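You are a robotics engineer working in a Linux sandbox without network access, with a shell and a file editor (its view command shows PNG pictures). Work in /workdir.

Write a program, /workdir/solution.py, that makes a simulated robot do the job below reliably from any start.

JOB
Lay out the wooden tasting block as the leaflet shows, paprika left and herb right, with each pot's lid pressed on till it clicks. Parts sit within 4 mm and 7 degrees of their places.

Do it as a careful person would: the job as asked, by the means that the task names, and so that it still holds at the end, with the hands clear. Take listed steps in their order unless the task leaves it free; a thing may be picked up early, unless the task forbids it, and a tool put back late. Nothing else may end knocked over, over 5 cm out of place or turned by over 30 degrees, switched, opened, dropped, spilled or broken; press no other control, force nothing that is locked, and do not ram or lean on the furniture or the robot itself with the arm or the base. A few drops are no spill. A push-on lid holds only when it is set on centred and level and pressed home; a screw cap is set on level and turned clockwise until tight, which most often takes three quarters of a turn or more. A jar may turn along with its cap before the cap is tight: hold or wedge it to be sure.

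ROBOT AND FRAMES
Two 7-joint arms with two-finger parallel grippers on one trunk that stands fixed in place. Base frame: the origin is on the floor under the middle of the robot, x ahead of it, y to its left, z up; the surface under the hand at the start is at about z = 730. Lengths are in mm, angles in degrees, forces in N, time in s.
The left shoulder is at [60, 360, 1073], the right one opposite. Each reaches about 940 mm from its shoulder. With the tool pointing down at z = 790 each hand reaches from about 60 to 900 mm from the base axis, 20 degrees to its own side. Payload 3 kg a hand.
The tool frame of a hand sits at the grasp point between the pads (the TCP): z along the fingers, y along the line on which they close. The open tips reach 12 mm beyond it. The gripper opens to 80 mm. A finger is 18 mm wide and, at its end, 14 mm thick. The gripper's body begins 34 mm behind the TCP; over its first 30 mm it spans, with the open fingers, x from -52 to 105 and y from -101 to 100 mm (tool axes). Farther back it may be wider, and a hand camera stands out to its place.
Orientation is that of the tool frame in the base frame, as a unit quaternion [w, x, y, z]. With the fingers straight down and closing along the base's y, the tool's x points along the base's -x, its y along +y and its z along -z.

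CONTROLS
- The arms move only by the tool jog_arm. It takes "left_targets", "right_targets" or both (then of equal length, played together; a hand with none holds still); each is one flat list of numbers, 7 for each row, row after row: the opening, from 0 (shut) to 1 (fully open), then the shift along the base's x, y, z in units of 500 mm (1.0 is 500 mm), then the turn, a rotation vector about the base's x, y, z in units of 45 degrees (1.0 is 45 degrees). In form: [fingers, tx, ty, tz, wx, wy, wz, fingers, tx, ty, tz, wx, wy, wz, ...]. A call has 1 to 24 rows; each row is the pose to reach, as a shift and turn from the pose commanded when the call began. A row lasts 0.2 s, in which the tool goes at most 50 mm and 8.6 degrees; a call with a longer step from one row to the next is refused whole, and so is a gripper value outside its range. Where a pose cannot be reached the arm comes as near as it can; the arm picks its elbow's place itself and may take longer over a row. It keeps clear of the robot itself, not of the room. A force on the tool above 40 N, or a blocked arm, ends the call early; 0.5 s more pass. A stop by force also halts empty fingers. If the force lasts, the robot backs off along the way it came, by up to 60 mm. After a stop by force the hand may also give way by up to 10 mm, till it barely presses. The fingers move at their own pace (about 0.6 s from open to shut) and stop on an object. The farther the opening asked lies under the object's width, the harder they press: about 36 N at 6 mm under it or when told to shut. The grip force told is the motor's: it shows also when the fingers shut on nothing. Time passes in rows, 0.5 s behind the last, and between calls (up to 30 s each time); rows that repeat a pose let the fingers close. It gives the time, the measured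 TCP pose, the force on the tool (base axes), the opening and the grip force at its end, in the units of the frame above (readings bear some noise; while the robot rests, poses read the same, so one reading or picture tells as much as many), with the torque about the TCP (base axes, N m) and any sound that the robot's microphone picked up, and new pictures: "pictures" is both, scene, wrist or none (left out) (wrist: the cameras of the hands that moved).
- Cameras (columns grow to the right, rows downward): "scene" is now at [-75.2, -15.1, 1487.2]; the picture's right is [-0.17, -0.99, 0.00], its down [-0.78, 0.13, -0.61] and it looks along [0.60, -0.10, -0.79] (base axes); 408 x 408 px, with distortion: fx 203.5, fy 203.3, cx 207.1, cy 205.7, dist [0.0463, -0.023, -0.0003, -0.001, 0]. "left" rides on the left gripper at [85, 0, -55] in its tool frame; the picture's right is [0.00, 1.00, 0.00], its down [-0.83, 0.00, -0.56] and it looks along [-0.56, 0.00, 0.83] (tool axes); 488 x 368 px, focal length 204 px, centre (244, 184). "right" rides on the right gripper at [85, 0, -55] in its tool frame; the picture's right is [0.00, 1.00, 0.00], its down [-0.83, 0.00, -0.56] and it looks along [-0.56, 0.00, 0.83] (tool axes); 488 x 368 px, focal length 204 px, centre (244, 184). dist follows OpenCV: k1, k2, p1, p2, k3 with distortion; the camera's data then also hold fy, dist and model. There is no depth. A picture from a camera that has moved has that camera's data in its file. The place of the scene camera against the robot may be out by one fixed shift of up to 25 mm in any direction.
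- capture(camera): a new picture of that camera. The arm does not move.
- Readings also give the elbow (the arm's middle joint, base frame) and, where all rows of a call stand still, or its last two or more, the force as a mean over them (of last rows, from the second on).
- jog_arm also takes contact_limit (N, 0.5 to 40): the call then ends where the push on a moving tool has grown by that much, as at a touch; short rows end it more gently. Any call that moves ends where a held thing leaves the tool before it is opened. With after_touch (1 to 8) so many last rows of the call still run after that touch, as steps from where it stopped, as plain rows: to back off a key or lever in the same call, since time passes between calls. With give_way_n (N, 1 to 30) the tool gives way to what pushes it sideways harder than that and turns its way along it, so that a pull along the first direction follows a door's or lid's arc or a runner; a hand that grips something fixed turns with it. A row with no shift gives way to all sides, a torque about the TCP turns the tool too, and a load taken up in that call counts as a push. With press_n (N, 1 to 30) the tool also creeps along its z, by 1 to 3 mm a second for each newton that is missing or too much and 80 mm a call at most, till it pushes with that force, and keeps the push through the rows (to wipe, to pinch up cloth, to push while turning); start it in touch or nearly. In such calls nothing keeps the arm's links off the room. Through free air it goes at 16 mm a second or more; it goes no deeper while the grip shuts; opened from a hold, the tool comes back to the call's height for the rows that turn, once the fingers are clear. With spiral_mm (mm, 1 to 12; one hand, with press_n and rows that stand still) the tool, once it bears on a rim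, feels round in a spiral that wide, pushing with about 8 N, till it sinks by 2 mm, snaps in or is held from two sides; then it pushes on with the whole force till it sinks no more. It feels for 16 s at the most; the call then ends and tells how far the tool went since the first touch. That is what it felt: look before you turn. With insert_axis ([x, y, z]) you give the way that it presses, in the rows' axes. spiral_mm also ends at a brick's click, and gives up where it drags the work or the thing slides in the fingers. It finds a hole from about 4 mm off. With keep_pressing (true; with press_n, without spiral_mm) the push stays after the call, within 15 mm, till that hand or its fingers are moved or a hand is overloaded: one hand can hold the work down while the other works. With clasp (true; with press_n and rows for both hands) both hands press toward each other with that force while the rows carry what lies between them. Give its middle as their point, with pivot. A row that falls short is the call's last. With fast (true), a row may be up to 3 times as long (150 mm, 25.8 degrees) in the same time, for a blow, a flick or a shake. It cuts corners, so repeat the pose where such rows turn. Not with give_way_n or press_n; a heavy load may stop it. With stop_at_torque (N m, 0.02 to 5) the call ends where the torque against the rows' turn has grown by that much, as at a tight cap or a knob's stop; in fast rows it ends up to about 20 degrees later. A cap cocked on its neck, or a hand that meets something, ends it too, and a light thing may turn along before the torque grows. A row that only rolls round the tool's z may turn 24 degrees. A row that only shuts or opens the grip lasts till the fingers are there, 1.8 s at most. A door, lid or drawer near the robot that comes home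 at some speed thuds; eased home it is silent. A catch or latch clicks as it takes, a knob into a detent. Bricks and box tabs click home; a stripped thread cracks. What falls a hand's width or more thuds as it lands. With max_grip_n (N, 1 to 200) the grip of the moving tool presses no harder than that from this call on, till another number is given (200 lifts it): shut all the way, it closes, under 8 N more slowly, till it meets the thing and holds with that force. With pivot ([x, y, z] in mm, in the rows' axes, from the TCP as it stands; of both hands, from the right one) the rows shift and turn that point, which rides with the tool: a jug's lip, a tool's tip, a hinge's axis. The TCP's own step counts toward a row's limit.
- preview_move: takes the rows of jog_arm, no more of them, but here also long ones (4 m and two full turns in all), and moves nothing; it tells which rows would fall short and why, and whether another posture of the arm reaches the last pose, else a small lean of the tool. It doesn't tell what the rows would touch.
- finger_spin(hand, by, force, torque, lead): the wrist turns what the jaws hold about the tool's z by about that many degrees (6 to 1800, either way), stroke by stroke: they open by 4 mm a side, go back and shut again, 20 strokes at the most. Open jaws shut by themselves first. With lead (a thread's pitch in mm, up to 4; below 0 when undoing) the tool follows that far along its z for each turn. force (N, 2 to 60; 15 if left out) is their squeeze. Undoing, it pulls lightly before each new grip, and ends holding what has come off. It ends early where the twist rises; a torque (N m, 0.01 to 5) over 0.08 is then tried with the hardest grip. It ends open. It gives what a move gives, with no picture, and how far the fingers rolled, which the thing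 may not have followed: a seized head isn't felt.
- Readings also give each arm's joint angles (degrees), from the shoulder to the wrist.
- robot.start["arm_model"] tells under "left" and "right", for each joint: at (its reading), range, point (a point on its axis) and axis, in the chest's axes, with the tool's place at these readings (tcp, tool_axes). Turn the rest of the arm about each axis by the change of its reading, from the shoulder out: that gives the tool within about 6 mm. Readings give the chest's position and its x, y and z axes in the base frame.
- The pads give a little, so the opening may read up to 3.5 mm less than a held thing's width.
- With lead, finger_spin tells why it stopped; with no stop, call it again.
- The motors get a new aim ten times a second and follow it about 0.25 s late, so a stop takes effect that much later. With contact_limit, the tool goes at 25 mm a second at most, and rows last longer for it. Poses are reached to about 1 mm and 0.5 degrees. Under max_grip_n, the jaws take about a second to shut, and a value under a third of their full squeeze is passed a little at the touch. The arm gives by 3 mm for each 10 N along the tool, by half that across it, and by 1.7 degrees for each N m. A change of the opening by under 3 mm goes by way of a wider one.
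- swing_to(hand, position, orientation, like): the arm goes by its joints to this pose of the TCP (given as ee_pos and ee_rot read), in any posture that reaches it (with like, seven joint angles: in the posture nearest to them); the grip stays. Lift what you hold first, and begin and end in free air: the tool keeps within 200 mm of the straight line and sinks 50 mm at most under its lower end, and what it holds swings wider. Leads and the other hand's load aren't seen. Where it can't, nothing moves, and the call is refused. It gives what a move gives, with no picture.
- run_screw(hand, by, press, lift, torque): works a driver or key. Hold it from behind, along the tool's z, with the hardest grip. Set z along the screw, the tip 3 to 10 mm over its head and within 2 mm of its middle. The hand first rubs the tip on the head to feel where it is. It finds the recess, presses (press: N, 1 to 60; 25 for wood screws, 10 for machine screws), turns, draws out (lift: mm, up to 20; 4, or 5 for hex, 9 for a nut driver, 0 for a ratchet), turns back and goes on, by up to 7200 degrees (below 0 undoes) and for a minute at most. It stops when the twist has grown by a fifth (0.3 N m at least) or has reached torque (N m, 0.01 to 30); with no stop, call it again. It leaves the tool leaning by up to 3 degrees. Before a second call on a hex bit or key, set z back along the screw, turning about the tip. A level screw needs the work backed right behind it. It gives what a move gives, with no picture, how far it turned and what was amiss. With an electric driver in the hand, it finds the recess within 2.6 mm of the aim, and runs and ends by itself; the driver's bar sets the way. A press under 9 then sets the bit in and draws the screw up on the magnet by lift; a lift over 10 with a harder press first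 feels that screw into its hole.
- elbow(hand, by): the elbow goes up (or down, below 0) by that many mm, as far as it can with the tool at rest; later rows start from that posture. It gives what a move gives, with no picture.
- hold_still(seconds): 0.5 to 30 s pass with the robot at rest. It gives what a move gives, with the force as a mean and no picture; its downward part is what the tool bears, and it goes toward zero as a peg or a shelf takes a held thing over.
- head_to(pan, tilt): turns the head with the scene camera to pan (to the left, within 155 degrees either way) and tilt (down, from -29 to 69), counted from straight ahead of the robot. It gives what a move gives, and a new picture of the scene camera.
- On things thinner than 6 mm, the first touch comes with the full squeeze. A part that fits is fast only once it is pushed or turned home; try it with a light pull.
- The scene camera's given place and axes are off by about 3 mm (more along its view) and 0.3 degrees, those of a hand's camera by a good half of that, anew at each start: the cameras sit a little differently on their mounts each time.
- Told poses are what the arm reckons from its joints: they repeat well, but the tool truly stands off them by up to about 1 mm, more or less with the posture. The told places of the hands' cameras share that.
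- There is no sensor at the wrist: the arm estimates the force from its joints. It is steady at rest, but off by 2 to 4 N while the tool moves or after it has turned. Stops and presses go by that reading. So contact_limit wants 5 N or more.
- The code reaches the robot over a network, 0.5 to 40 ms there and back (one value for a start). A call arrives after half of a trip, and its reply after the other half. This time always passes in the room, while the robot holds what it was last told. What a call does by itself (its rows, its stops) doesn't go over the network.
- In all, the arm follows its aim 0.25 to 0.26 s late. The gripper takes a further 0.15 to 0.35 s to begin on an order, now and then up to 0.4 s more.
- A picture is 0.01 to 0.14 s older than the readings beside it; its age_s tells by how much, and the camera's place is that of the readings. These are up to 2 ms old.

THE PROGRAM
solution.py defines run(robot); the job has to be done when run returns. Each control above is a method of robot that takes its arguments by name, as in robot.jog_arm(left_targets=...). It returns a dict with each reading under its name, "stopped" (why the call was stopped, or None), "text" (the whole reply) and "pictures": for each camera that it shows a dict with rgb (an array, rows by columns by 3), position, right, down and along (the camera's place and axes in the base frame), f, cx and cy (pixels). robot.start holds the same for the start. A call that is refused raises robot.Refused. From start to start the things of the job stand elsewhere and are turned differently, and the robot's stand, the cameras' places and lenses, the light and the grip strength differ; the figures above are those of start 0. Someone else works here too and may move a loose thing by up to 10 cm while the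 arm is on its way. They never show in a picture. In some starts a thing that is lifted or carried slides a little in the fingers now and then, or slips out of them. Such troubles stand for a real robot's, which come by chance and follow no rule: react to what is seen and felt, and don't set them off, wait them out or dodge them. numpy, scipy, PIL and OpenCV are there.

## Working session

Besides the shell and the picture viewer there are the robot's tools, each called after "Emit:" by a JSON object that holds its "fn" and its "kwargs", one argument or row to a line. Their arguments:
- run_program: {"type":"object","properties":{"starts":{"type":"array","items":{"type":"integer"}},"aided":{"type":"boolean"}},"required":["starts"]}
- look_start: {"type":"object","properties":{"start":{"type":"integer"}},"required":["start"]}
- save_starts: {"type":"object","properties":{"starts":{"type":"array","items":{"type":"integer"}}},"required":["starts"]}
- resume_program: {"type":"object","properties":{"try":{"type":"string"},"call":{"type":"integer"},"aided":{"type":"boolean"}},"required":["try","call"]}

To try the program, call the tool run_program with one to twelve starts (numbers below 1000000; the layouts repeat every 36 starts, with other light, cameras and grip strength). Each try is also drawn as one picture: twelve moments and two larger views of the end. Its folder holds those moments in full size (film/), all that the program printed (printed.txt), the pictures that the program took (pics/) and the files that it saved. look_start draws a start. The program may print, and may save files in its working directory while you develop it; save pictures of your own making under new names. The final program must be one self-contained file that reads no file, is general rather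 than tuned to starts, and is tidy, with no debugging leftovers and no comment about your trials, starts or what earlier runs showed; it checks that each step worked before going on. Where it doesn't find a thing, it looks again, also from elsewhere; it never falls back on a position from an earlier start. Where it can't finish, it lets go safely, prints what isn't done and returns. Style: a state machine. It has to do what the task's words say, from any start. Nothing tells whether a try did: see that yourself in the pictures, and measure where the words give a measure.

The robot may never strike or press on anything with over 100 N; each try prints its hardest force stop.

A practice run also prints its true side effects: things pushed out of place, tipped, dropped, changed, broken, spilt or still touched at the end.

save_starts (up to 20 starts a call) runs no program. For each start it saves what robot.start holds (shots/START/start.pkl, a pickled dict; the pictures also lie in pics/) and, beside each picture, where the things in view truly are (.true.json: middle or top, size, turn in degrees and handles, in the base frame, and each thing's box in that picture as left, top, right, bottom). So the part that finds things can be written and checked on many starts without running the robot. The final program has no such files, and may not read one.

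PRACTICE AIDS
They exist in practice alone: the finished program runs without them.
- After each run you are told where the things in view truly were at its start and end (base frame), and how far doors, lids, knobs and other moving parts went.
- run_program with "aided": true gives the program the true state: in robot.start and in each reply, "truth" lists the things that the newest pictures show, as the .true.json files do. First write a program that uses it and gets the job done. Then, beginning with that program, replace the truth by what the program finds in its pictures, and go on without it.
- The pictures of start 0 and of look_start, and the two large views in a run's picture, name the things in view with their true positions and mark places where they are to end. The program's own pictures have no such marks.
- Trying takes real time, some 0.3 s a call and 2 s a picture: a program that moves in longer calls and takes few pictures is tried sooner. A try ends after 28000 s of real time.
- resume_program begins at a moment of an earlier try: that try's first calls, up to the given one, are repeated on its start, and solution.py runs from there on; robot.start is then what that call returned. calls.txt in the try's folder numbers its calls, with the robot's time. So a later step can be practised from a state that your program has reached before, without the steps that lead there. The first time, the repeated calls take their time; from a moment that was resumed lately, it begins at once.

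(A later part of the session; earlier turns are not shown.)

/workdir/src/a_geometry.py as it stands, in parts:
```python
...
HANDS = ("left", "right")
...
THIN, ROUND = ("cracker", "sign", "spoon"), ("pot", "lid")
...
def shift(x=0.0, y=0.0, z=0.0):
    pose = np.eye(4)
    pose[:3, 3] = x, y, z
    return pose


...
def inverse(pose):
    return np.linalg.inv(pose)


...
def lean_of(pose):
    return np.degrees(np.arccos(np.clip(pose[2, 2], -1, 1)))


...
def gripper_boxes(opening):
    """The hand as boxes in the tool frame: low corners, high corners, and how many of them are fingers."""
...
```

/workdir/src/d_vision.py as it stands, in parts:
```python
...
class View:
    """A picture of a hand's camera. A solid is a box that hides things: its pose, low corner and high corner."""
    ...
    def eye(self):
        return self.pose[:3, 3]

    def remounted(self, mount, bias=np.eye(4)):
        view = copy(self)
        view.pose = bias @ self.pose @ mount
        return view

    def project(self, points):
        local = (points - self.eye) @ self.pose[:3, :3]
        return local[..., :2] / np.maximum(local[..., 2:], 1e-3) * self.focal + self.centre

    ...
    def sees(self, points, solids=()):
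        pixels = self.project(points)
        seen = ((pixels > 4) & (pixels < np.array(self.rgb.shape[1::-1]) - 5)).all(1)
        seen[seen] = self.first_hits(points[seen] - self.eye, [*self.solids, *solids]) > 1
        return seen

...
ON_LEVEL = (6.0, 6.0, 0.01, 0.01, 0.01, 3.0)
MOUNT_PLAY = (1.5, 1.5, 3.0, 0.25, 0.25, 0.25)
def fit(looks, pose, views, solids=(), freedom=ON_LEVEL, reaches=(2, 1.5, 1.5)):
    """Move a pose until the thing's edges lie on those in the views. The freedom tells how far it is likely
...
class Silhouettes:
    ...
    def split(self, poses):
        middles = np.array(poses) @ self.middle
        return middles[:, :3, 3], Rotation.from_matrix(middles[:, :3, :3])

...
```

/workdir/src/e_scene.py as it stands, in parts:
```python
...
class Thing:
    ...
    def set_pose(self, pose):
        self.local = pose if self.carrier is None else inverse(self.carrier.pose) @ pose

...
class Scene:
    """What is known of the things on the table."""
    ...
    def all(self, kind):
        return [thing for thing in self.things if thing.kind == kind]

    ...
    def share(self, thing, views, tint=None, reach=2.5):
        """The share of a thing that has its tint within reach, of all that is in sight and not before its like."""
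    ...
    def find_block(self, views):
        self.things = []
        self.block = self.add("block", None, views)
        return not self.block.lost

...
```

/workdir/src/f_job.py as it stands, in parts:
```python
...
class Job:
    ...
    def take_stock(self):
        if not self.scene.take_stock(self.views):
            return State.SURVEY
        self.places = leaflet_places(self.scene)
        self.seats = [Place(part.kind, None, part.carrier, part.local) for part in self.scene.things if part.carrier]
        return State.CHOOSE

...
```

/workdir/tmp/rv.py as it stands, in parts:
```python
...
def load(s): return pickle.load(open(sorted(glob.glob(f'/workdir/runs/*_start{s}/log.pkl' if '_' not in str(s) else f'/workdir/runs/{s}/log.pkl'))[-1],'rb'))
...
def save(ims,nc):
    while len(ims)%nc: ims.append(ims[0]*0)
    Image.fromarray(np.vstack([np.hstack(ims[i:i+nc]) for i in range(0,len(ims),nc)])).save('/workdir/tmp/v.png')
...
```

View /workdir/tmp/lastv.png

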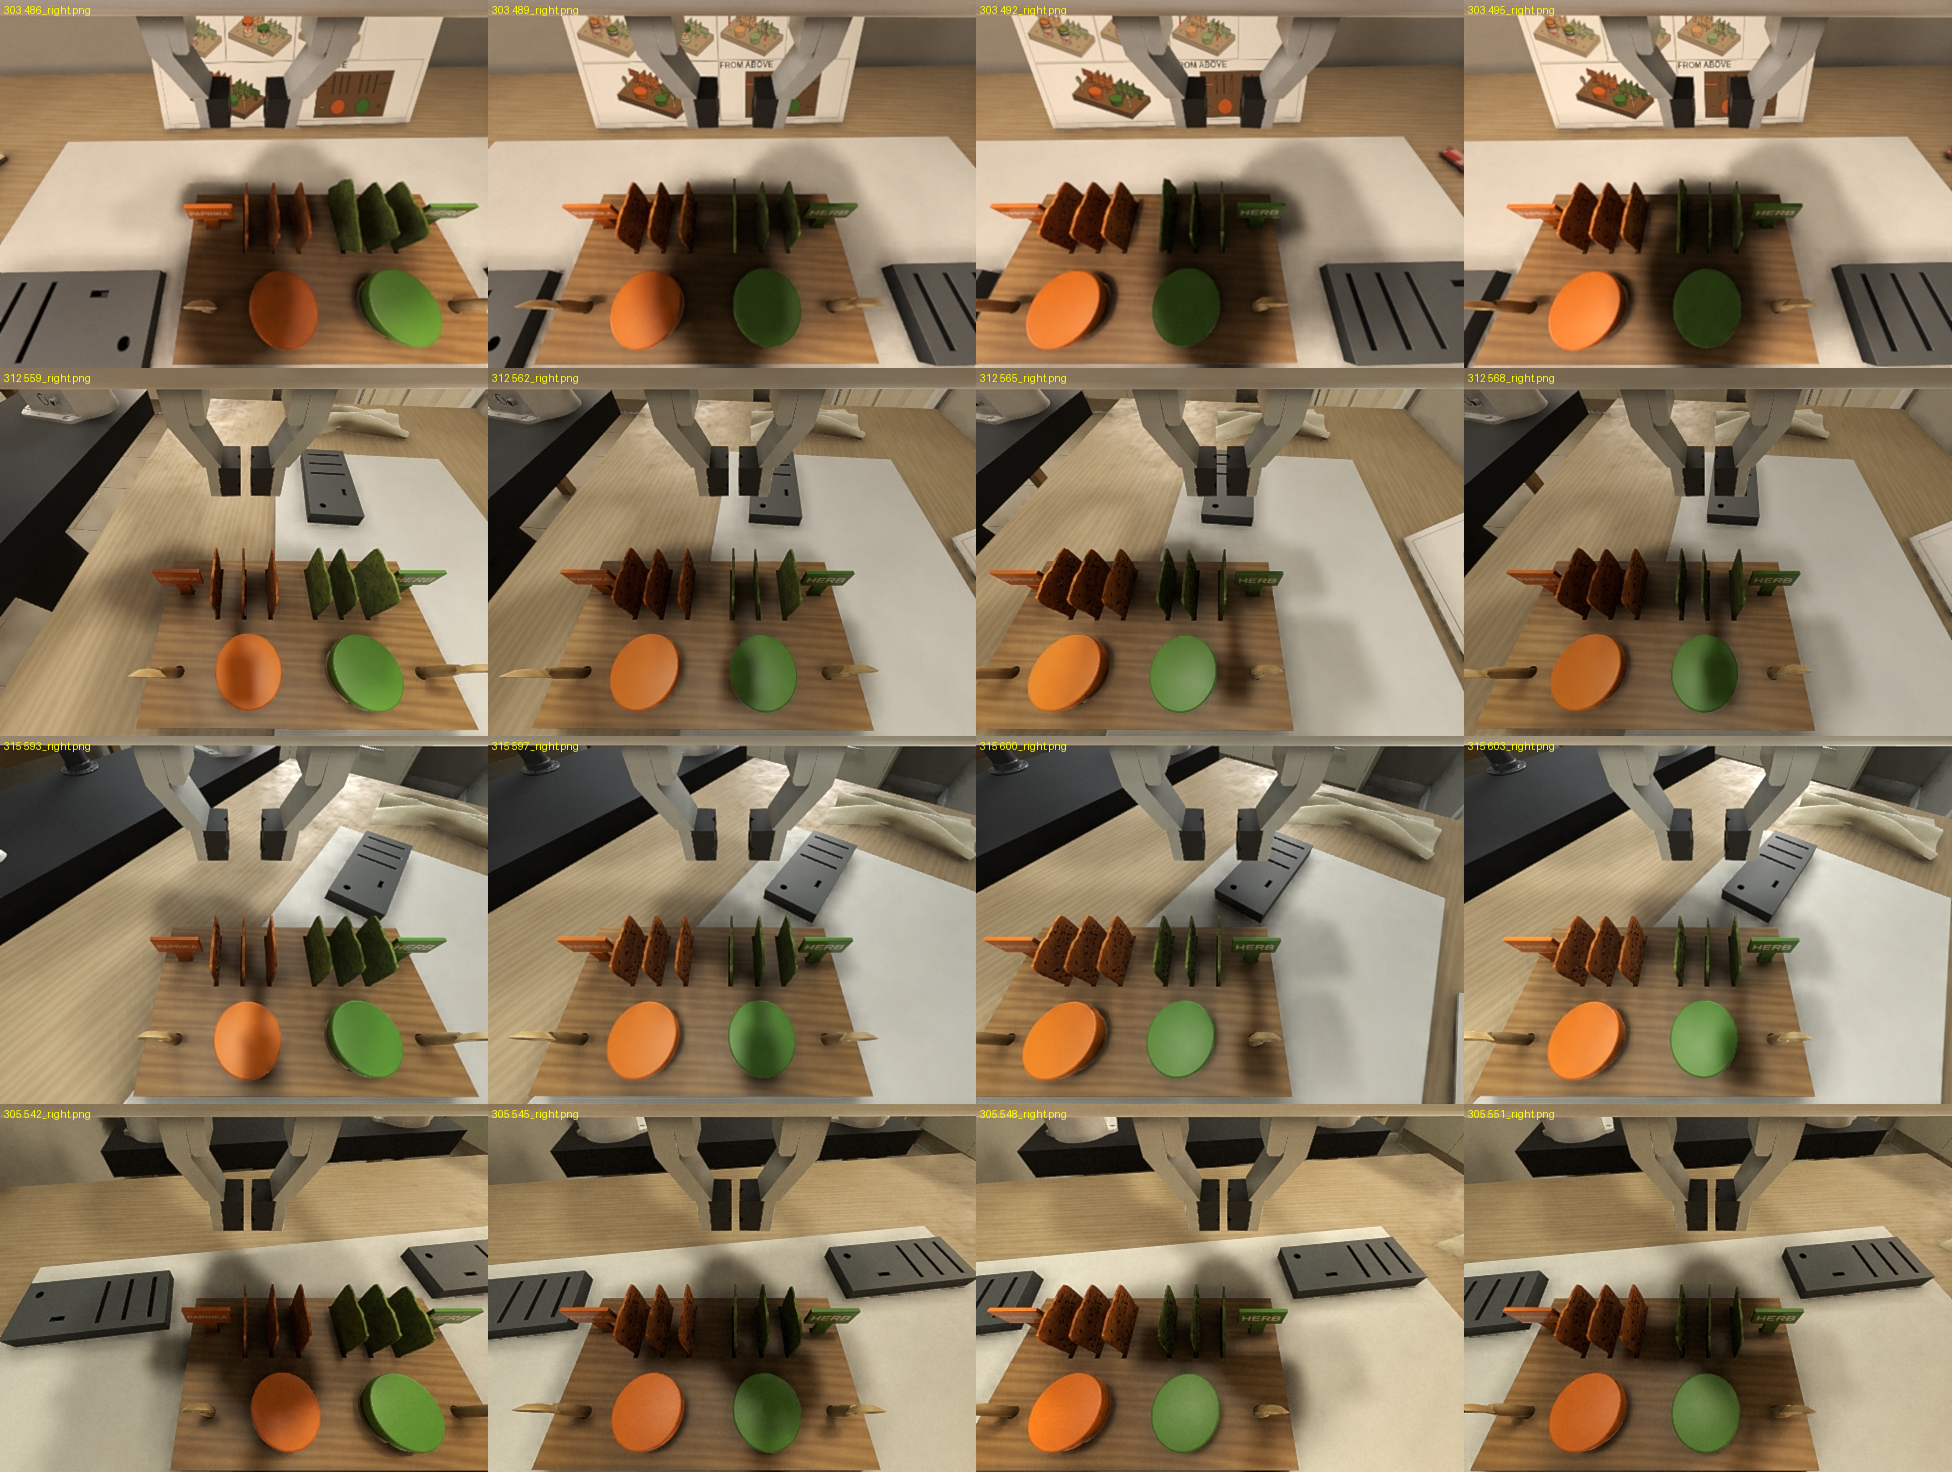

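View /workdir/runs/044_start316/film.png

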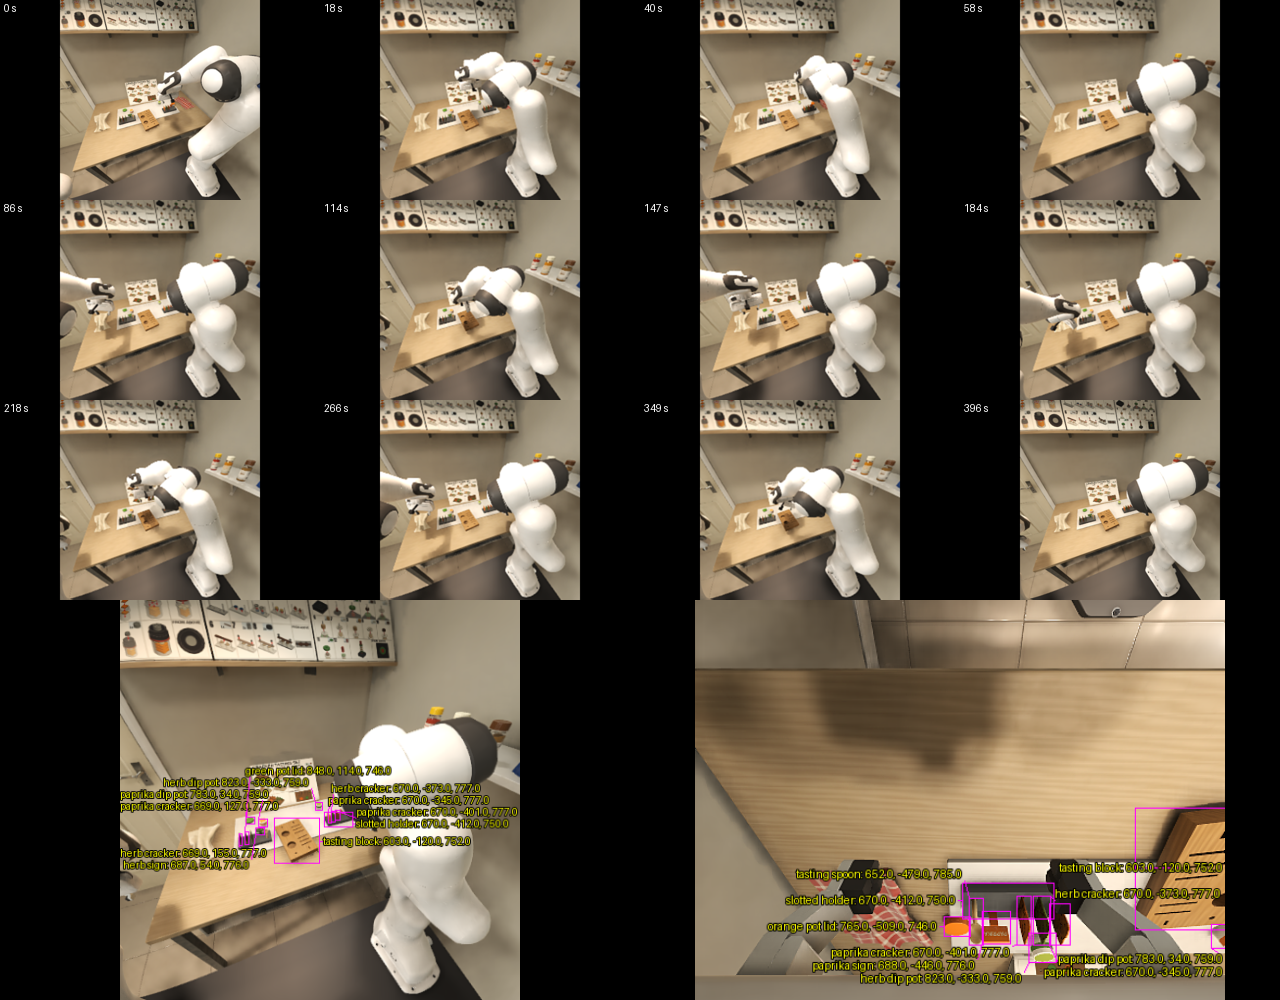

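```bash
cd /workdir; cat tmp/dev.py; echo ------; cat tmp/rv.py; echo ------; cat runs/044_start316/pics/021_left.json; ls runs/044_start316/pics/*.png | wc -l; nproc
```

```text
def yaw_of(pose):
    return np.degrees(np.arctan2(pose[1, 0], pose[0, 0]))


import pickle, time, traceback
LOG, CALLS, NOTES = [], [], []
CUR = {'state': '', 'job': None}
def note(*a):
    j = CUR['job']
    NOTES.append('%6.1f #%d ' % (j.body.reading['time_s'], len(CALLS)) + ' '.join(str(x) for x in a))
def fmt(p):
    return '(%.1f %.1f %.1f y%.1f l%.1f)' % (*p[:3, 3], yaw_of(p), lean_of(p))
class Proxy:
    def __init__(s, r): s._r = r; s.start = r.start; s.Refused = r.Refused
    def __getattr__(s, n):
        f = getattr(s._r, n)
        def g(**k):
            r = f(**k); CALLS.append((n, k, {a: b for a, b in r.items() if a not in ('pictures', 'truth')}))
            if n == 'capture':
                P = dict(r['pictures'][k['camera']]); j = CUR['job']
                P['tag'] = CUR['state']; P['truth'] = r.get('truth'); P['t'] = j.body.reading['time_s']; P['call'] = len(CALLS)
                if k['camera'] != 'scene':
                    arm = j.body.arms[k['camera']]
                    P['ee'] = arm.pose[:3, 3]; P['R'] = arm.pose[:3, :3]; P['opening'] = arm.opening; P['hand'] = arm.name; P['mount'] = arm.mount; P['bias'] = arm.bias
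                    P['things'] = [(t.kind, t.flavour, t.pose, t.lost, t.held, j.scene.things.index(t.carrier) if t.carrier in j.scene.things else None) for t in j.scene.things]
                LOG.append(P)
            if r.get('heard'): note('  HEARD', r['heard'])
            if r.get('stopped') and 'as much as was asked' not in r['stopped']: note('  STOPPED', r['stopped'])
            return r
        return g
def _wrap_state(name):
    f = getattr(Job, name)
    def g(self):
        t = self.transfer
        CUR['state'] = name + (' %s' % t.part if t and t.part and name not in ('choose', 'inspect', 'seek', 'finish', 'sight', 'straighten', 'drag') else '')
        note(CUR['state'].upper(), 'pic', len(LOG))
        try: r = f(self)
        except Setback as e:
            note('  SETBACK', e); raise
        if name in ('choose', 'divert') and r.name in ('APPROACH', 'CARRY'):
            t = self.transfer
            note('  plan', t.part, t.arm.name, 'cost %.0f' % t.cost, 'tilt %.0f' % tool_angles(t.take)[1], 'from', fmt(t.part.pose), 'to', t.place.carrier, fmt(t.place.pose), 'spin %.0f' % t.spin, '' if t.grasp.plain else 'PINCH w%.0f at %s' % (t.grasp.width, t.grasp.pose[:3, 3].round()))
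        if name == 'take_over':
            t = self.transfer; note('  taken', t.arm.name, t.grasp.plain, t.grasp.pose[:3, 3].round(), 'op', t.arm.opening, self.partner.arm.opening, 'F', self.body.reading[t.arm.name + '_wrist_force'])
        if name == 'grasp': note('  held op', self.transfer.arm.opening)
        if name == 'calibrate':
            for a in self.arms: note('  mount', a.name, np.round(a.bias[:3, 3], 1), np.round(a.mount[:3, 3], 2), np.round(rotation_between(np.eye(4), a.mount), 2))
        if name in ('take_stock', 'seek'):
            for t in self.scene.things:
                if name == 'take_stock' and t.carrier is None or t.lost or t.astray: note('   ', t, fmt(t.pose), 'LOST' * bool(t.lost))
        return r
    setattr(Job, name, g)
for _s in State:
    if _s.name != 'DONE': _wrap_state(_s.name.lower())
_try_at = Scene.try_at
def _ta(self, thing, pose, views):
    r = _try_at(self, thing, pose, views)
    if not CUR['state'].startswith(('survey', 'take_stock')):
        d = inverse(pose) @ r[0].pose
        note('    fit', thing, len(views), 'n%d s%.2f l%.2f d%.2f a%.2f' % (r[0].count, r[0].support, r[0].last_support, r[0].doubt, r[1]), 'move %.1f %.1f %.2f' % (d[0, 3], d[1, 3], yaw_of(d)), fmt(r[0].pose))
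    return r
Scene.try_at = _ta
_search = Silhouettes.search
def _ss(self, area, likely):
    r = _search(self, area, likely); note('    silhouette', self.kind, len(self.views), 'q%.2f' % r[1], fmt(r[0]), 'seat' * any(r[0] is p for p in likely)); return r
Silhouettes.search = _ss
_confirm = Scene.confirm
def _cf(self, thing, views):
    r = _confirm(self, thing, views)
    if thing.kind in THIN: note('    confirm', thing, r, '%.2f' % self.share(thing, views))
    return r
Scene.confirm = _cf
_lean = Scene.lean
def _ln(self, part, views):
    r = _lean(self, part, views); tr = [min(x['tilt'], 180 - x['tilt']) for P in LOG[-3:] for x in P.get('truth') or [] if 'cracker' in x['name'] and np.linalg.norm(x['centre'] - part.middle[:3, 3]) < 8]
    note('    lean', part, part.local[0, 3], r, 'true', tr[-1:]); return r
Scene.lean = _ln
_touch = Arm.touch
def _tc(self, goal, force, step=2.5):
    r = _touch(self, goal, force, step); note('    touch', force, 'left %.1f' % r, 'op', self.opening); return r
Arm.touch = _tc
def run(robot):
    t0 = time.process_time()
    job = Job(Proxy(robot)); CUR['job'] = job
    try: job.run()
    except Exception:
        print(traceback.format_exc()[-900:])
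    finally:
        note('END cpu %.0f' % (time.process_time() - t0))
        open('notes.txt', 'w').write('\n'.join(NOTES) + '\n')
        pickle.dump(LOG, open('log.pkl', 'wb')); pickle.dump(CALLS, open('calls.pkl', 'wb'))
_bm = bowl_match
def bowl_match(view, pose):
    r = _bm(view, pose); note('    bowl %.3f' % r); return r
_pd = plan_drag
def plan_drag(scene, arms, part):
    r = _pd(scene, arms, part); note('    drag plan', part, fmt(part.middle), r and (r[0].name, fmt(r[1]), r[2].round())); return r
------
import sys,glob,pickle,time; sys.path[:0]=['/workdir/src','/workdir/tmp']
from f_job import *
from types import SimpleNamespace as NS
from PIL import Image
from functools import lru_cache
np.set_printoptions(precision=2,suppress=True,linewidth=170)
@lru_cache(4)
def load(s): return pickle.load(open(sorted(glob.glob(f'/workdir/runs/*_start{s}/log.pkl' if '_' not in str(s) else f'/workdir/runs/{s}/log.pkl'))[-1],'rb'))
def handpose(P):
    T=shift(*P['ee']); T[:3,:3]=P['R']; return T
def scene_at(P):
    S=Scene(); S.things=[Thing(k,f,p,None,bool(l or h)) for k,f,p,l,h,c in P['things']]
    for t,(k,f,p,l,h,c) in zip(S.things,P['things']):
        if c is not None: t.put_on(S.things[c],inverse(P['things'][c][2])@p)
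    S.block=S.things[0] if S.things else None; S.board=S.things[1] if len(S.things)>1 else None
    return S
def mkview(P,mount=None):
    T=handpose(P); held=[Thing(k,f,p) for k,f,p,l,h,c in P['things'] if h]
    return View(P,NS(bias=P.get('bias',np.eye(4)),mount=P['mount'] if mount is None else mount,name=P['hand']),hand_solids(T,P['opening'])+[s for t in held for s in t.solids])
if 'hand_solids' not in globals():
    def hand_solids(T,op):
        lo,hi,n=gripper_boxes(op); return [(T,a-1,b+1) for a,b in zip(lo[:n+1],hi[:n+1])]
def draw(v,looks,pose,solids,sc=2,reach=1.5,im=None):
    im=cv2.resize(v.rgb.astype(np.uint8),None,fx=sc,fy=sc,interpolation=cv2.INTER_CUBIC) if im is None else np.ascontiguousarray(im[::-1,::-1])
    S=Sighting(looks,pose,[v],solids,reach); m,c=S.peaks()
    for p,o in zip(S.pixels,c&(np.abs(m)<0.8)): cv2.circle(im,tuple(int(round(x)) for x in (p+0.5)*sc-0.5),1,(0,255,255) if o else (255,0,255),-1)
    return np.ascontiguousarray(im[::-1,::-1])
def save(ims,nc):
    while len(ims)%nc: ims.append(ims[0]*0)
    Image.fromarray(np.vstack([np.hstack(ims[i:i+nc]) for i in range(0,len(ims),nc)])).save('/workdir/tmp/v.png')
if __name__=='__main__':
    sc=float(sys.argv[1]); nc=int(sys.argv[2]); ims=[]
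    for a in sys.argv[3:]:
        s,i,*kinds=a.split(':'); P=load(s)[int(i)]; v=mkview(P); S=scene_at(P); im=None
        for t in S.things:
            if t.kind in kinds and not t.lost: im=draw(v,t.looks,t.pose,S.solids(t),sc,im=im)
        if im is None: im=np.ascontiguousarray(cv2.resize(P['rgb'],None,fx=sc,fy=sc,interpolation=cv2.INTER_CUBIC)[::-1,::-1])
        cv2.putText(im,f"{s} {i} {P['tag']}",(5,15),0,0.5,(255,255,0),1); ims.append(im)
    save(ims,nc)
------
{"position": [551.6, 139.3, 1076.0], "right": [-0.002, 1.0, -0.0009], "down": [0.9434, 0.0023, 0.3317], "along": [0.3317, -0.0001, -0.9434], "f": 203.6, "cx": 244.0, "cy": 184.0, "age_s": 0.114}61
2
```

```bash
cd /workdir; python3 - <<'E'
import glob,re
from PIL import Image, ImageDraw
fs=sorted(glob.glob('runs/044_start316/pics/*.png'))
fs=[f for f in fs if '000_' not in f]
pick=[fs[i] for i in (0,1,2,4,9,10,11,12,19,20,21,22)]
W=Image.new('RGB',(488*4,368*3))
for i,f in enumerate(pick):
    im=Image.open(f).convert('RGB').rotate(180)
    ImageDraw.Draw(im).text((4,4),f.split('/')[-1],fill=(255,255,0))
    W.paste(im,(488*(i%4),368*(i//4)))
W.save('tmp/v.png')
E
```

```text
(no output)
```

View /workdir/tmp/v.png

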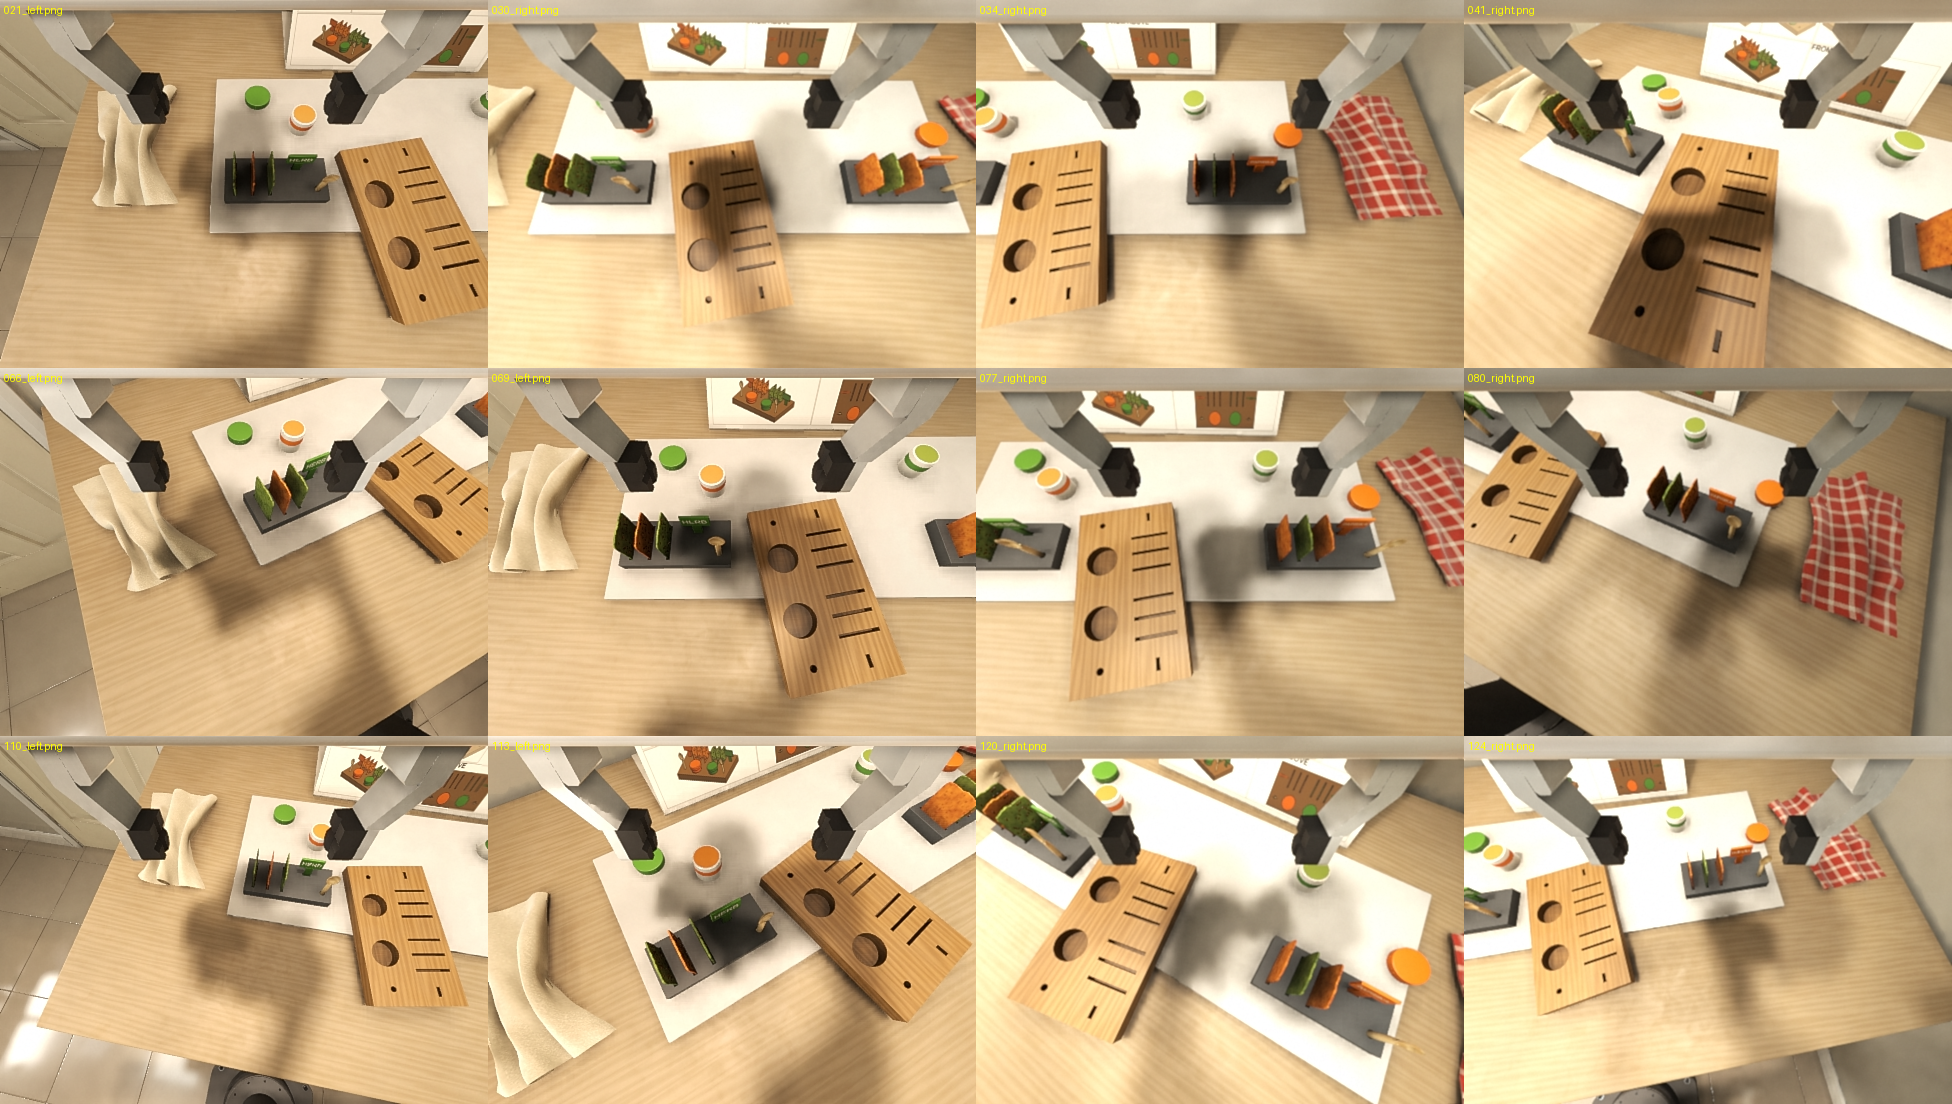

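```bash
cd /workdir; cat > tmp/pv.py <<'E'
import sys,glob,json,re; sys.path[:0]=['/workdir/src','/workdir/tmp']
from f_job import *
from types import SimpleNamespace as NS
from PIL import Image
np.set_printoptions(precision=2,suppress=True,linewidth=170)
CAM=shift(85,0,-55); CAM[:3,:3]=Rotation.from_matrix(np.c_[[0,1,0],[-0.83,0,-0.56],[-0.56,0,0.83]]).as_matrix()
def yaw_of(p): return np.degrees(np.arctan2(p[1,0],p[0,0]))
def fmt(p): return '(%.1f %.1f %.1f y%.1f l%.1f)' % (*p[:3, 3], yaw_of(p), lean_of(p))
def files(run):
    fs=sorted(glob.glob(f'/workdir/runs/{run}/pics/*.png'),key=lambda f:int(re.findall(r'/(\d+)_[a-z]+\.png',f)[0]))
    return [f for f in fs if '/000_' not in f and 'scene' not in f]
def pic(f):
    P=json.load(open(f[:-4]+'.json')); P['rgb']=np.array(Image.open(f).convert('RGB')); P['hand']=f.split('_')[-1][:-4]; P['file']=f; return P
def view(P,arms,opening=80):
    C=shift(*P['position']); C[:3,:3]=Rotation.from_matrix(np.c_[P['right'],P['down'],P['along']]).as_matrix()
    arm=arms[P['hand']]; T=arm.bias@C@inverse(CAM); lo,hi,n=gripper_boxes(opening)
    return View(P,arm,[(T,a-1,b+1) for a,b in zip(lo[:n+1],hi[:n+1])])
def prepare(fs,n,arms=None):
    """one survey round of n views and its calibration"""
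    arms=arms or {h:NS(name=h,bias=np.eye(4),mount=np.eye(4)) for h in HANDS}
    S=Scene(); views=[view(pic(f),arms) for f in fs[:n]]
    if not S.find_block(views): return S,views,arms,False
    b=S.block
    for k,h in enumerate(('right','left')):
        vs=[view(pic(f),arms) for f in fs[n+3*k:n+3*k+3]]; assert all(v.arm.name==h for v in vs)
        found=fit(b.looks,b.pose,vs,(),ON_LEVEL+MOUNT_PLAY,reaches=(6,4,3,1.5,1.5))
        if found.support<0.6: return S,views,arms,False
        if h=='right': b.set_pose(found.pose)
        bias=shift(*(b.pose-found.pose)[:3,3]); a=arms[h]; a.bias=bias@a.bias; a.mount=a.mount@found.mount
        views=[v.remounted(found.mount,bias) if v.arm is a else v for v in views]
    return S,views,arms,True
def save(ims,nc,name='v'):
    while len(ims)%nc: ims.append(ims[0]*0)
    Image.fromarray(np.vstack([np.hstack(ims[i:i+nc]) for i in range(0,len(ims),nc)])).save(f'/workdir/tmp/{name}.png')
E
cat > tmp/k1.py <<'E'
from pv import *
fs=files('044_start316'); arms=None; i=0
_t=Scene.try_at
def ta(self,thing,pose,views):
    r=_t(self,thing,pose,views)
    if thing.kind in ROUND and r[0].support>0.45: print('     try',thing,fmt(r[0].pose),'sup %.2f share %.2f'%(r[0].support,r[1]))
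    return r
Scene.try_at=ta
for n in (3,4,4):
    S,views,arms,ok=prepare(fs[i:],n,arms); i+=n+6
    print('round',n,ok,S.take_stock(views))
    for t in S.things:
        if t.lost or t.carrier is None: print('  ',t,fmt(t.pose),'LOST'*bool(t.lost),'%.2f'%S.share(t,views))
E
cd tmp && python3 k1.py
```

```text
     try paprika lid (766.7 -510.2 740.0 y0.0 l0.0) sup 1.00 share 1.00
     try paprika lid (654.5 -658.4 728.2 y-0.0 l9.3) sup 0.55 share 0.00
     try paprika lid (682.8 -652.6 730.3 y-0.6 l15.5) sup 0.64 share 0.00
     try paprika lid (647.3 -626.4 732.6 y1.7 l24.0) sup 0.55 share 0.00
     try herb lid (848.6 115.2 741.6 y-0.0 l3.1) sup 0.96 share 1.00
     try herb lid (957.8 -274.7 739.7 y-2.3 l23.5) sup 0.47 share 0.52
     try herb lid (953.9 -294.7 742.9 y2.0 l22.7) sup 0.48 share 0.46
     try paprika pot (785.3 36.2 740.0 y0.0 l0.0) sup 0.72 share 0.00
     try paprika pot (825.7 -333.1 740.0 y0.0 l0.0) sup 0.68 share 0.00
     try herb pot (785.3 36.2 740.0 y0.0 l0.0) sup 0.72 share 0.00
     try herb pot (825.7 -333.1 740.0 y0.0 l0.0) sup 0.68 share 1.00
round 3 True False
   block (604.0 -119.9 764.0 y-169.9 l0.0)  0.99
   board (745.1 -160.8 740.0 y-89.9 l0.0)  0.99
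   holder (671.2 -412.1 760.0 y-89.9 l0.0)  1.00
   holder (670.9 90.3 760.0 y-89.6 l0.0)  0.86
   paprika lid (766.7 -510.2 740.0 y0.0 l0.0)  1.00
   herb lid (848.6 115.2 741.6 y-0.0 l3.1)  1.00
   paprika pot (0.0 0.0 0.0 y0.0 l0.0) LOST 0.00
   herb pot (825.7 -333.1 740.0 y0.0 l0.0)  1.00
     try paprika lid (766.8 -509.4 740.0 y0.0 l0.0) sup 0.96 share 1.00
     try paprika lid (653.6 -656.9 727.9 y-0.4 l12.9) sup 0.48 share 0.00
     try herb lid (850.3 115.1 740.0 y0.0 l0.0) sup 0.81 share 1.00
     try herb lid (688.3 -351.5 740.2 y-0.0 l2.0) sup 1.00 share 0.00
     try paprika pot (825.7 -333.6 740.0 y0.0 l0.0) sup 0.76 share 0.00
     try paprika pot (785.3 35.3 740.0 y0.0 l0.0) sup 0.74 share 0.00
     try herb pot (825.7 -333.6 740.0 y0.0 l0.0) sup 0.76 share 1.00
     try herb pot (785.3 35.3 740.0 y0.0 l0.0) sup 0.74 share 0.00
round 4 True False
   block (604.2 -119.9 764.0 y-169.9 l0.0)  1.00
   board (745.3 -160.1 740.0 y-90.0 l0.0)  0.98
   holder (671.8 -412.2 760.0 y-90.1 l0.0)  1.00
   holder (671.3 91.7 760.0 y-89.7 l0.0)  0.92
   paprika lid (766.8 -509.4 740.0 y0.0 l0.0)  1.00
   herb lid (850.3 115.1 740.0 y0.0 l0.0)  1.00
   paprika pot (0.0 0.0 0.0 y0.0 l0.0) LOST 0.00
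   herb pot (825.7 -333.6 740.0 y0.0 l0.0)  1.00
     try paprika lid (766.0 -509.8 740.0 y0.0 l0.0) sup 0.99 share 1.00
     try paprika lid (974.1 -220.8 730.5 y-0.2 l11.3) sup 0.47 share 0.46
     try herb lid (848.3 115.2 743.0 y0.0 l3.1) sup 0.91 share 1.00
     try herb lid (960.4 -274.8 737.1 y-3.7 l29.9) sup 0.46 share 0.51
     try herb lid (685.2 150.2 740.0 y0.0 l0.0) sup 1.00 share 0.00
     try paprika pot (784.7 35.1 740.0 y0.0 l0.0) sup 0.67 share 0.37
     try paprika pot (824.9 -333.2 740.0 y0.0 l0.0) sup 0.65 share 0.00
     try herb pot (784.7 35.1 740.0 y0.0 l0.0) sup 0.67 share 0.12
     try herb pot (824.9 -333.2 740.0 y0.0 l0.0) sup 0.65 share 1.00
round 4 True False
   block (604.0 -119.9 764.0 y-169.9 l0.0)  0.99
   board (745.2 -160.3 740.0 y-90.0 l0.0)  0.99
   holder (670.5 -412.3 760.0 y-89.9 l0.0)  0.91
   holder (670.5 88.8 760.0 y-89.7 l0.0)  0.65
   paprika lid (766.0 -509.8 740.0 y0.0 l0.0)  1.00
   herb lid (848.3 115.2 743.0 y0.0 l3.1)  1.00
   paprika pot (0.0 0.0 0.0 y0.0 l0.0) LOST 0.00
   herb pot (824.9 -333.2 740.0 y0.0 l0.0)  1.00
```

```bash
cd /workdir; cat > tmp/k2.py <<'E'
from pv import *
fs=files('044_start316'); arms={h:NS(name=h,bias=np.eye(4),mount=np.eye(4)) for h in HANDS}
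for f in fs[:30]:
    v=view(pic(f),arms); out=f.split('/')[-1]
    for nm,p in (('pap',[783,34,778]),('herb',[823,-333,778]),('lidP',[765,-509,751]),('lidH',[848,114,751]),('board',[800,-150,740]),('table',[500,60,730]),('block',[603,-120,764])):
        p=np.array([p],float)
        if v.sees(p)[0]:
            x,y=v.project(p)[0].round().astype(int); out+=' %s %s'%(nm,v.rgb[y-1:y+2,x-1:x+2].mean((0,1)).round().astype(int))
    print(out)
E
cd tmp && python3 k2.py
```

```text
021_left.png pap [244 173  73] lidH [110 153  49] board [241 223 198] table [187 152 108] block [195 142  79]
030_right.png lidP [255 154  36] board [255 255 250] table [255 224 171] block [92 64 34]
034_right.png pap [255 209  93] herb [209 217  87] lidP [243 123  32] block [249 193 120]
038_right.png pap [255 219  95] herb [218 226  89] lidP [255 164  43] board [255 255 255] block [211 154  90]
041_right.png pap [255 211  89] herb [205 214  82] lidH [147 205  69] board [254 255 248] table [255 225 171] block [92 64 34]
045_right.png pap [255 209  91] lidH [144 200  67] board [255 255 248] table [255 228 177] block [90 62 33]
055_left.png herb [189 192  72] board [255 244 218] block [103  70  40]
059_left.png pap [245 177  76] herb [179 181  69] lidP [248 135  36] board [246 230 205] block [98 66 36]
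062_left.png pap [255 191  82] herb [187 190  72] lidH [135 184  59] board [255 243 217] table [236 199 150] block [88 58 30]
066_left.png pap [254 184  76] lidH [129 176  57] table [218 181 131] block [211 153  83]
069_left.png pap [254 186  82] herb [187 190  72] lidH [130 178  56] table [229 192 143] block [152 108  66]
077_right.png pap [255 195  86] herb [192 200  79] lidP [254 144  33] lidH [134 186  62] board [255 254 231] table [255 225 177] block [214 165 106]
080_right.png herb [187 194  76] lidP [254 139  36] board [255 245 222] block [220 168 101]
084_right.png pap [255 224  95] herb [223 232  91] lidP [255 167  44] board [254 254 255] block [224 166  97]
087_right.png pap [255 209  89] herb [202 210  81] lidH [146 202  68] board [255 255 248] table [255 225 172] block [103  71  39]
091_right.png pap [255 212  92] lidH [146 203  68] board [255 255 251] table [255 232 181] block [102  72  41]
100_left.png herb [175 177  66] board [241 225 200] block [85 57 32]
103_left.png pap [241 174  75] herb [176 178  70] lidP [243 132  34] board [241 225 201] block [92 61 33]
106_left.png pap [255 188  81] herb [183 186  70] lidH [132 180  58] board [255 239 214] table [233 196 148] block [85 55 28]
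110_left.png lidH [135 185  60] board [255 248 221] table [162 128  87] block [215 157  88]
113_left.png pap [216 121  37] board [255 250 223] table [222 185 136] block [174 120  67]
120_right.png lidP [255 165  40] lidH [156 216  74] board [255 255 249] table [255 255 209] block [243 187 120]
124_right.png pap [255 221  97] herb [222 230  92] lidP [254 164  39] lidH [151 210  71] table [255 247 189] block [255 200 122]
127_right.png pap [255 208  89] herb [207 215  83] lidP [255 155  41] board [254 255 249] block [210 155  90]
131_right.png pap [255 210  89] herb [202 211  81] lidH [145 201  67] board [254 255 247] table [255 224 172] block [102  70  38]
134_right.png pap [255 217  94] lidH [150 209  70] board [255 255 255] table [255 237 185] block [101  71  39]
142_left.png herb [168 171  63] board [233 217 193] block [77 52 28]
145_left.png pap [249 180  78] herb [181 184  69] lidP [252 137  36] board [250 234 209] block [101  67  37]
149_left.png pap [254 185  80] herb [181 183  69] lidH [131 178  57] board [253 236 211] table [228 192 144] block [85 56 28]
153_left.png pap [240 173  76] lidH [109 151  48] board [240 223 198] table [191 157 113] block [195 142  79]
```

```bash
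cd /workdir; grep -n -i "left the tool\|stopped" runs/044_start303/calls.txt | head; sed -n 1,3p runs/044_start303/calls.txt; awk '{printf "%s:%s:%s ", $1,$2,substr($4,1,4)}' runs/044_start303/calls.txt | cut -c1-5200; echo; ls runs/044_start303/pics/*.png | sed 's/.*\///;s/.png//' | tr '\n' ' '
```

```text
1 1.2 s jog_arm
2 3.3 s swing_to
3 6.4 s swing_to
1:1.2:jog_ 2:3.3:swin 3:6.4:swin 4:8.7:swin 5:9.6:swin 6:10.6:hold 7:11.4:jog_ 8:13.5:swin 9:15.9:swin 10:19.0:swin 11:20.0:swin 12:21.0:hold 13:23.5:swin 14:24.6:swin 15:25.6:hold 16:25.6:capt 17:28.2:swin 18:30.0:swin 19:31.1:hold 20:33.4:swin 21:34.8:swin 22:35.8:hold 23:35.8:capt 24:37.3:swin 25:38.3:hold 26:38.3:capt 27:43.2:swin 28:44.2:hold 29:44.2:capt 30:46.5:swin 31:47.5:hold 32:47.5:capt 33:49.8:swin 34:50.8:hold 35:50.8:capt 36:53.5:swin 37:55.0:swin 38:56.0:hold 39:58.9:swin 40:60.9:swin 41:62.4:swin 42:63.4:hold 43:63.5:capt 44:65.7:swin 45:66.8:hold 46:66.8:capt 47:69.1:swin 48:70.1:hold 49:70.1:capt 50:84.0:swin 51:86.4:swin 52:87.6:swin 53:88.6:hold 54:90.1:jog_ 55:92.8:swin 56:93.7:swin 57:94.7:hold 58:94.7:capt 59:96.5:jog_ 60:96.5:capt 61:97.7:jog_ 62:100.0:jog_ 63:101.0:jog_ 64:102.5:jog_ 65:104.2:jog_ 66:106.0:swin 67:107.0:hold 68:107.0:capt 69:108.9:jog_ 70:108.9:capt 71:109.9:jog_ 72:114.6:jog_ 73:115.8:jog_ 74:117.5:jog_ 75:117.5:capt 76:118.9:jog_ 77:120.3:jog_ 78:122.1:swin 79:123.2:hold 80:123.2:capt 81:124.7:jog_ 82:124.8:capt 83:125.9:jog_ 84:128.2:jog_ 85:129.4:jog_ 86:130.9:jog_ 87:132.4:jog_ 88:134.4:swin 89:135.4:hold 90:135.4:capt 91:137.0:jog_ 92:137.0:capt 93:138.1:jog_ 94:142.5:jog_ 95:143.8:jog_ 96:145.6:jog_ 97:145.6:capt 98:147.0:jog_ 99:149.5:swin 100:151.6:swin 101:152.6:hold 102:153.9:jog_ 103:156.4:swin 104:157.7:swin 105:158.7:hold 106:158.7:capt 107:160.3:jog_ 108:160.3:capt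 109:161.5:jog_ 110:163.8:jog_ 111:164.8:jog_ 112:166.3:jog_ 113:167.8:jog_ 114:170.0:swin 115:171.0:hold 116:171.0:capt 117:172.7:jog_ 118:172.7:capt 119:173.7:jog_ 120:178.4:jog_ 121:179.5:jog_ 122:181.2:jog_ 123:181.3:capt 124:182.7:jog_ 125:185.7:swin 126:188.1:swin 127:189.1:swin 128:190.1:hold 129:191.3:jog_ 130:194.0:swin 131:195.0:hold 132:195.0:capt 133:196.8:jog_ 134:196.8:capt 135:198.0:jog_ 136:200.3:jog_ 137:201.5:jog_ 138:203.0:jog_ 139:204.7:jog_ 140:205.5:swin 141:206.7:jog_ 142:208.8:swin 143:209.8:hold 144:209.8:capt 145:212.1:swin 146:213.1:hold 147:213.1:capt 148:215.4:swin 149:216.4:hold 150:216.4:capt 151:229.1:swin 152:230.2:hold 153:230.2:capt 154:232.4:swin 155:233.5:hold 156:233.5:capt 157:235.8:swin 158:236.8:hold 159:236.8:capt 160:249.3:jog_ 161:251.7:swin 162:252.8:hold 163:252.8:capt 164:254.7:jog_ 165:254.7:capt 166:255.9:jog_ 167:258.2:jog_ 168:259.3:jog_ 169:260.9:jog_ 170:262.8:jog_ 171:265.3:swin 172:266.6:swin 173:267.7:hold 174:267.7:capt 175:269.5:jog_ 176:269.5:capt 177:270.6:jog_ 178:274.7:jog_ 179:275.8:jog_ 180:277.5:jog_ 181:277.5:capt 182:279.0:jog_ 183:281.2:jog_ 184:282.6:swin 185:283.7:hold 186:283.7:capt 187:285.3:jog_ 188:285.3:capt 189:286.5:jog_ 190:288.8:jog_ 191:289.9:jog_ 192:291.4:jog_ 193:293.0:jog_ 194:295.4:swin 195:296.5:hold 196:296.5:capt 197:298.8:jog_ 198:298.9:capt 199:299.9:jog_ 200:304.6:jog_ 201:305.7:jog_ 202:307.4:jog_ 203:307.5:capt 204:308.9:jog_ 205:310.8:jog_ 206:312.6:swin 207:313.6:hold 208:313.7:capt 209:315.3:jog_ 210:315.3:capt 211:316.5:jog_ 212:318.8:jog_ 213:320.0:jog_ 214:321.5:jog_ 215:323.0:jog_ 216:325.4:swin 217:326.4:hold 218:326.4:capt 219:328.0:jog_ 220:328.0:capt 221:329.0:jog_ 222:333.2:jog_ 223:334.3:jog_ 224:336.0:jog_ 225:336.0:capt 226:337.4:jog_ 227:338.4:jog_ 228:341.2:swin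 229:342.4:swin 230:343.4:hold 231:343.5:capt 232:345.3:jog_ 233:345.3:capt 234:346.5:jog_ 235:348.8:jog_ 236:349.9:jog_ 237:351.4:jog_ 238:353.2:jog_ 239:355.0:swin 240:356.3:swin 241:357.3:hold 242:357.3:capt 243:359.2:jog_ 244:359.2:capt 245:360.3:jog_ 246:364.4:jog_ 247:365.8:jog_ 248:367.5:jog_ 249:367.6:capt 250:369.0:jog_ 251:370.2:jog_ 252:371.4:swin 253:372.4:hold 254:372.4:capt 255:374.2:jog_ 256:374.2:capt 257:375.4:jog_ 258:377.7:jog_ 259:378.9:jog_ 260:380.4:jog_ 261:382.1:jog_ 262:384.6:swin 263:385.6:hold 264:385.6:capt 265:388.2:jog_ 266:388.2:capt 267:389.3:jog_ 268:394.0:jog_ 269:395.1:jog_ 270:396.8:jog_ 271:396.8:capt 272:398.4:jog_ 273:401.9:swin 274:403.2:swin 275:404.2:hold 276:405.7:jog_ 277:408.3:swin 278:410.4:swin 279:411.5:hold 280:411.5:capt 281:413.6:jog_ 282:413.7:capt 283:414.9:jog_ 284:417.2:jog_ 285:418.8:jog_ 286:420.3:jog_ 287:422.2:jog_ 288:427.9:swin 289:428.9:hold 290:429.0:capt 291:430.9:jog_ 292:431.0:capt 293:432.0:jog_ 294:436.0:jog_ 295:437.4:jog_ 296:439.2:jog_ 297:439.2:capt 298:441.0:jog_ 299:445.0:swin 300:447.0:swin 301:448.0:hold 302:449.3:jog_ 303:452.1:swin 304:454.6:swin 305:455.6:hold 306:455.6:capt 307:457.8:jog_ 308:457.8:capt 309:459.0:jog_ 310:461.3:jog_ 311:462.9:jog_ 312:464.4:jog_ 313:466.4:jog_ 314:468.6:swin 315:469.6:hold 316:469.6:capt 317:471.6:jog_ 318:471.6:capt 319:472.6:jog_ 320:477.2:jog_ 321:478.6:jog_ 322:480.3:jog_ 323:480.3:capt 324:482.1:jog_ 325:483.3:jog_ 326:487.9:swin 327:489.0:hold 328:489.0:capt 329:491.4:jog_ 330:491.4:capt 331:492.6:jog_ 332:494.9:jog_ 333:496.5:jog_ 334:498.0:jog_ 335:500.1:jog_ 336:501.8:swin 337:502.8:hold 338:502.8:capt 339:504.8:jog_ 340:504.8:capt 341:506.1:jog_ 342:508.9:jog_ 343:510.1:jog_ 344:511.8:jog_ 345:511.8:capt 346:513.4:jog_ 347:515.9:swin 348:517.3:swin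 349:518.4:hold 350:519.5:jog_ 351:522.0:swin 352:524.6:swin 353:525.6:hold 354:525.6:capt 355:528.0:jog_ 356:528.0:capt 357:529.2:jog_ 358:531.5:jog_ 359:

000_left 000_right 000_scene 020_left 029_right 032_right 036_right 039_right 043_right 053_left 057_left 060_left 071_right 074_right 083_right 086_right 092_right 098_right 100_right 109_right 112_right 118_right 128_left 130_left 139_left 142_left 147_left 158_right 160_right 171_right 174_right 178_right 182_right 185_right 188_right 193_right 195_right 205_right 207_right 213_right 218_right 220_right 229_right 231_right 236_right 242_right 244_right 253_right 255_right 260_right 267_right 269_right 278_right 280_right 286_right 291_right 293_right 302_right 304_right 309_right 319_left 321_left 330_left 332_left 337_left 347_right 349_right 357_right 359_right 365_right 370_right 372_right 381_right 383_right 388_right 397_left 399_left 408_left 410_left 416_left 423_left 425_left 433_left 435_left 440_left 449_right 451_right 459_right 461_right 466_right 471_right 474_right 477_right 480_right 483_right 486_right 489_right 492_right 495_right 
```

```bash
cd /workdir; cat > tmp/gv.py <<'E'
import sys
from PIL import Image, ImageDraw
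run=sys.argv[1]; nc=int(sys.argv[2]); sc=float(sys.argv[3]); names=sys.argv[4:]
import glob
w,h=int(488*sc),int(368*sc)
W=Image.new('RGB',(w*nc,h*((len(names)+nc-1)//nc)))
for i,n in enumerate(names):
    f=glob.glob(f'/workdir/runs/{run}/pics/{int(n):03d}_*.png')[0]
    im=Image.open(f).convert('RGB').rotate(180).resize((w,h),Image.BICUBIC)
    ImageDraw.Draw(im).text((4,4),f.split('/')[-1],fill=(255,255,0))
    W.paste(im,(w*(i%nc),h*(i//nc)))
W.save('/workdir/tmp/v.png')
E
python3 tmp/gv.py 044_start303 4 1 160 171 174 178 182 185 188 195 205 207 213 229
```

```text
(no output)
```

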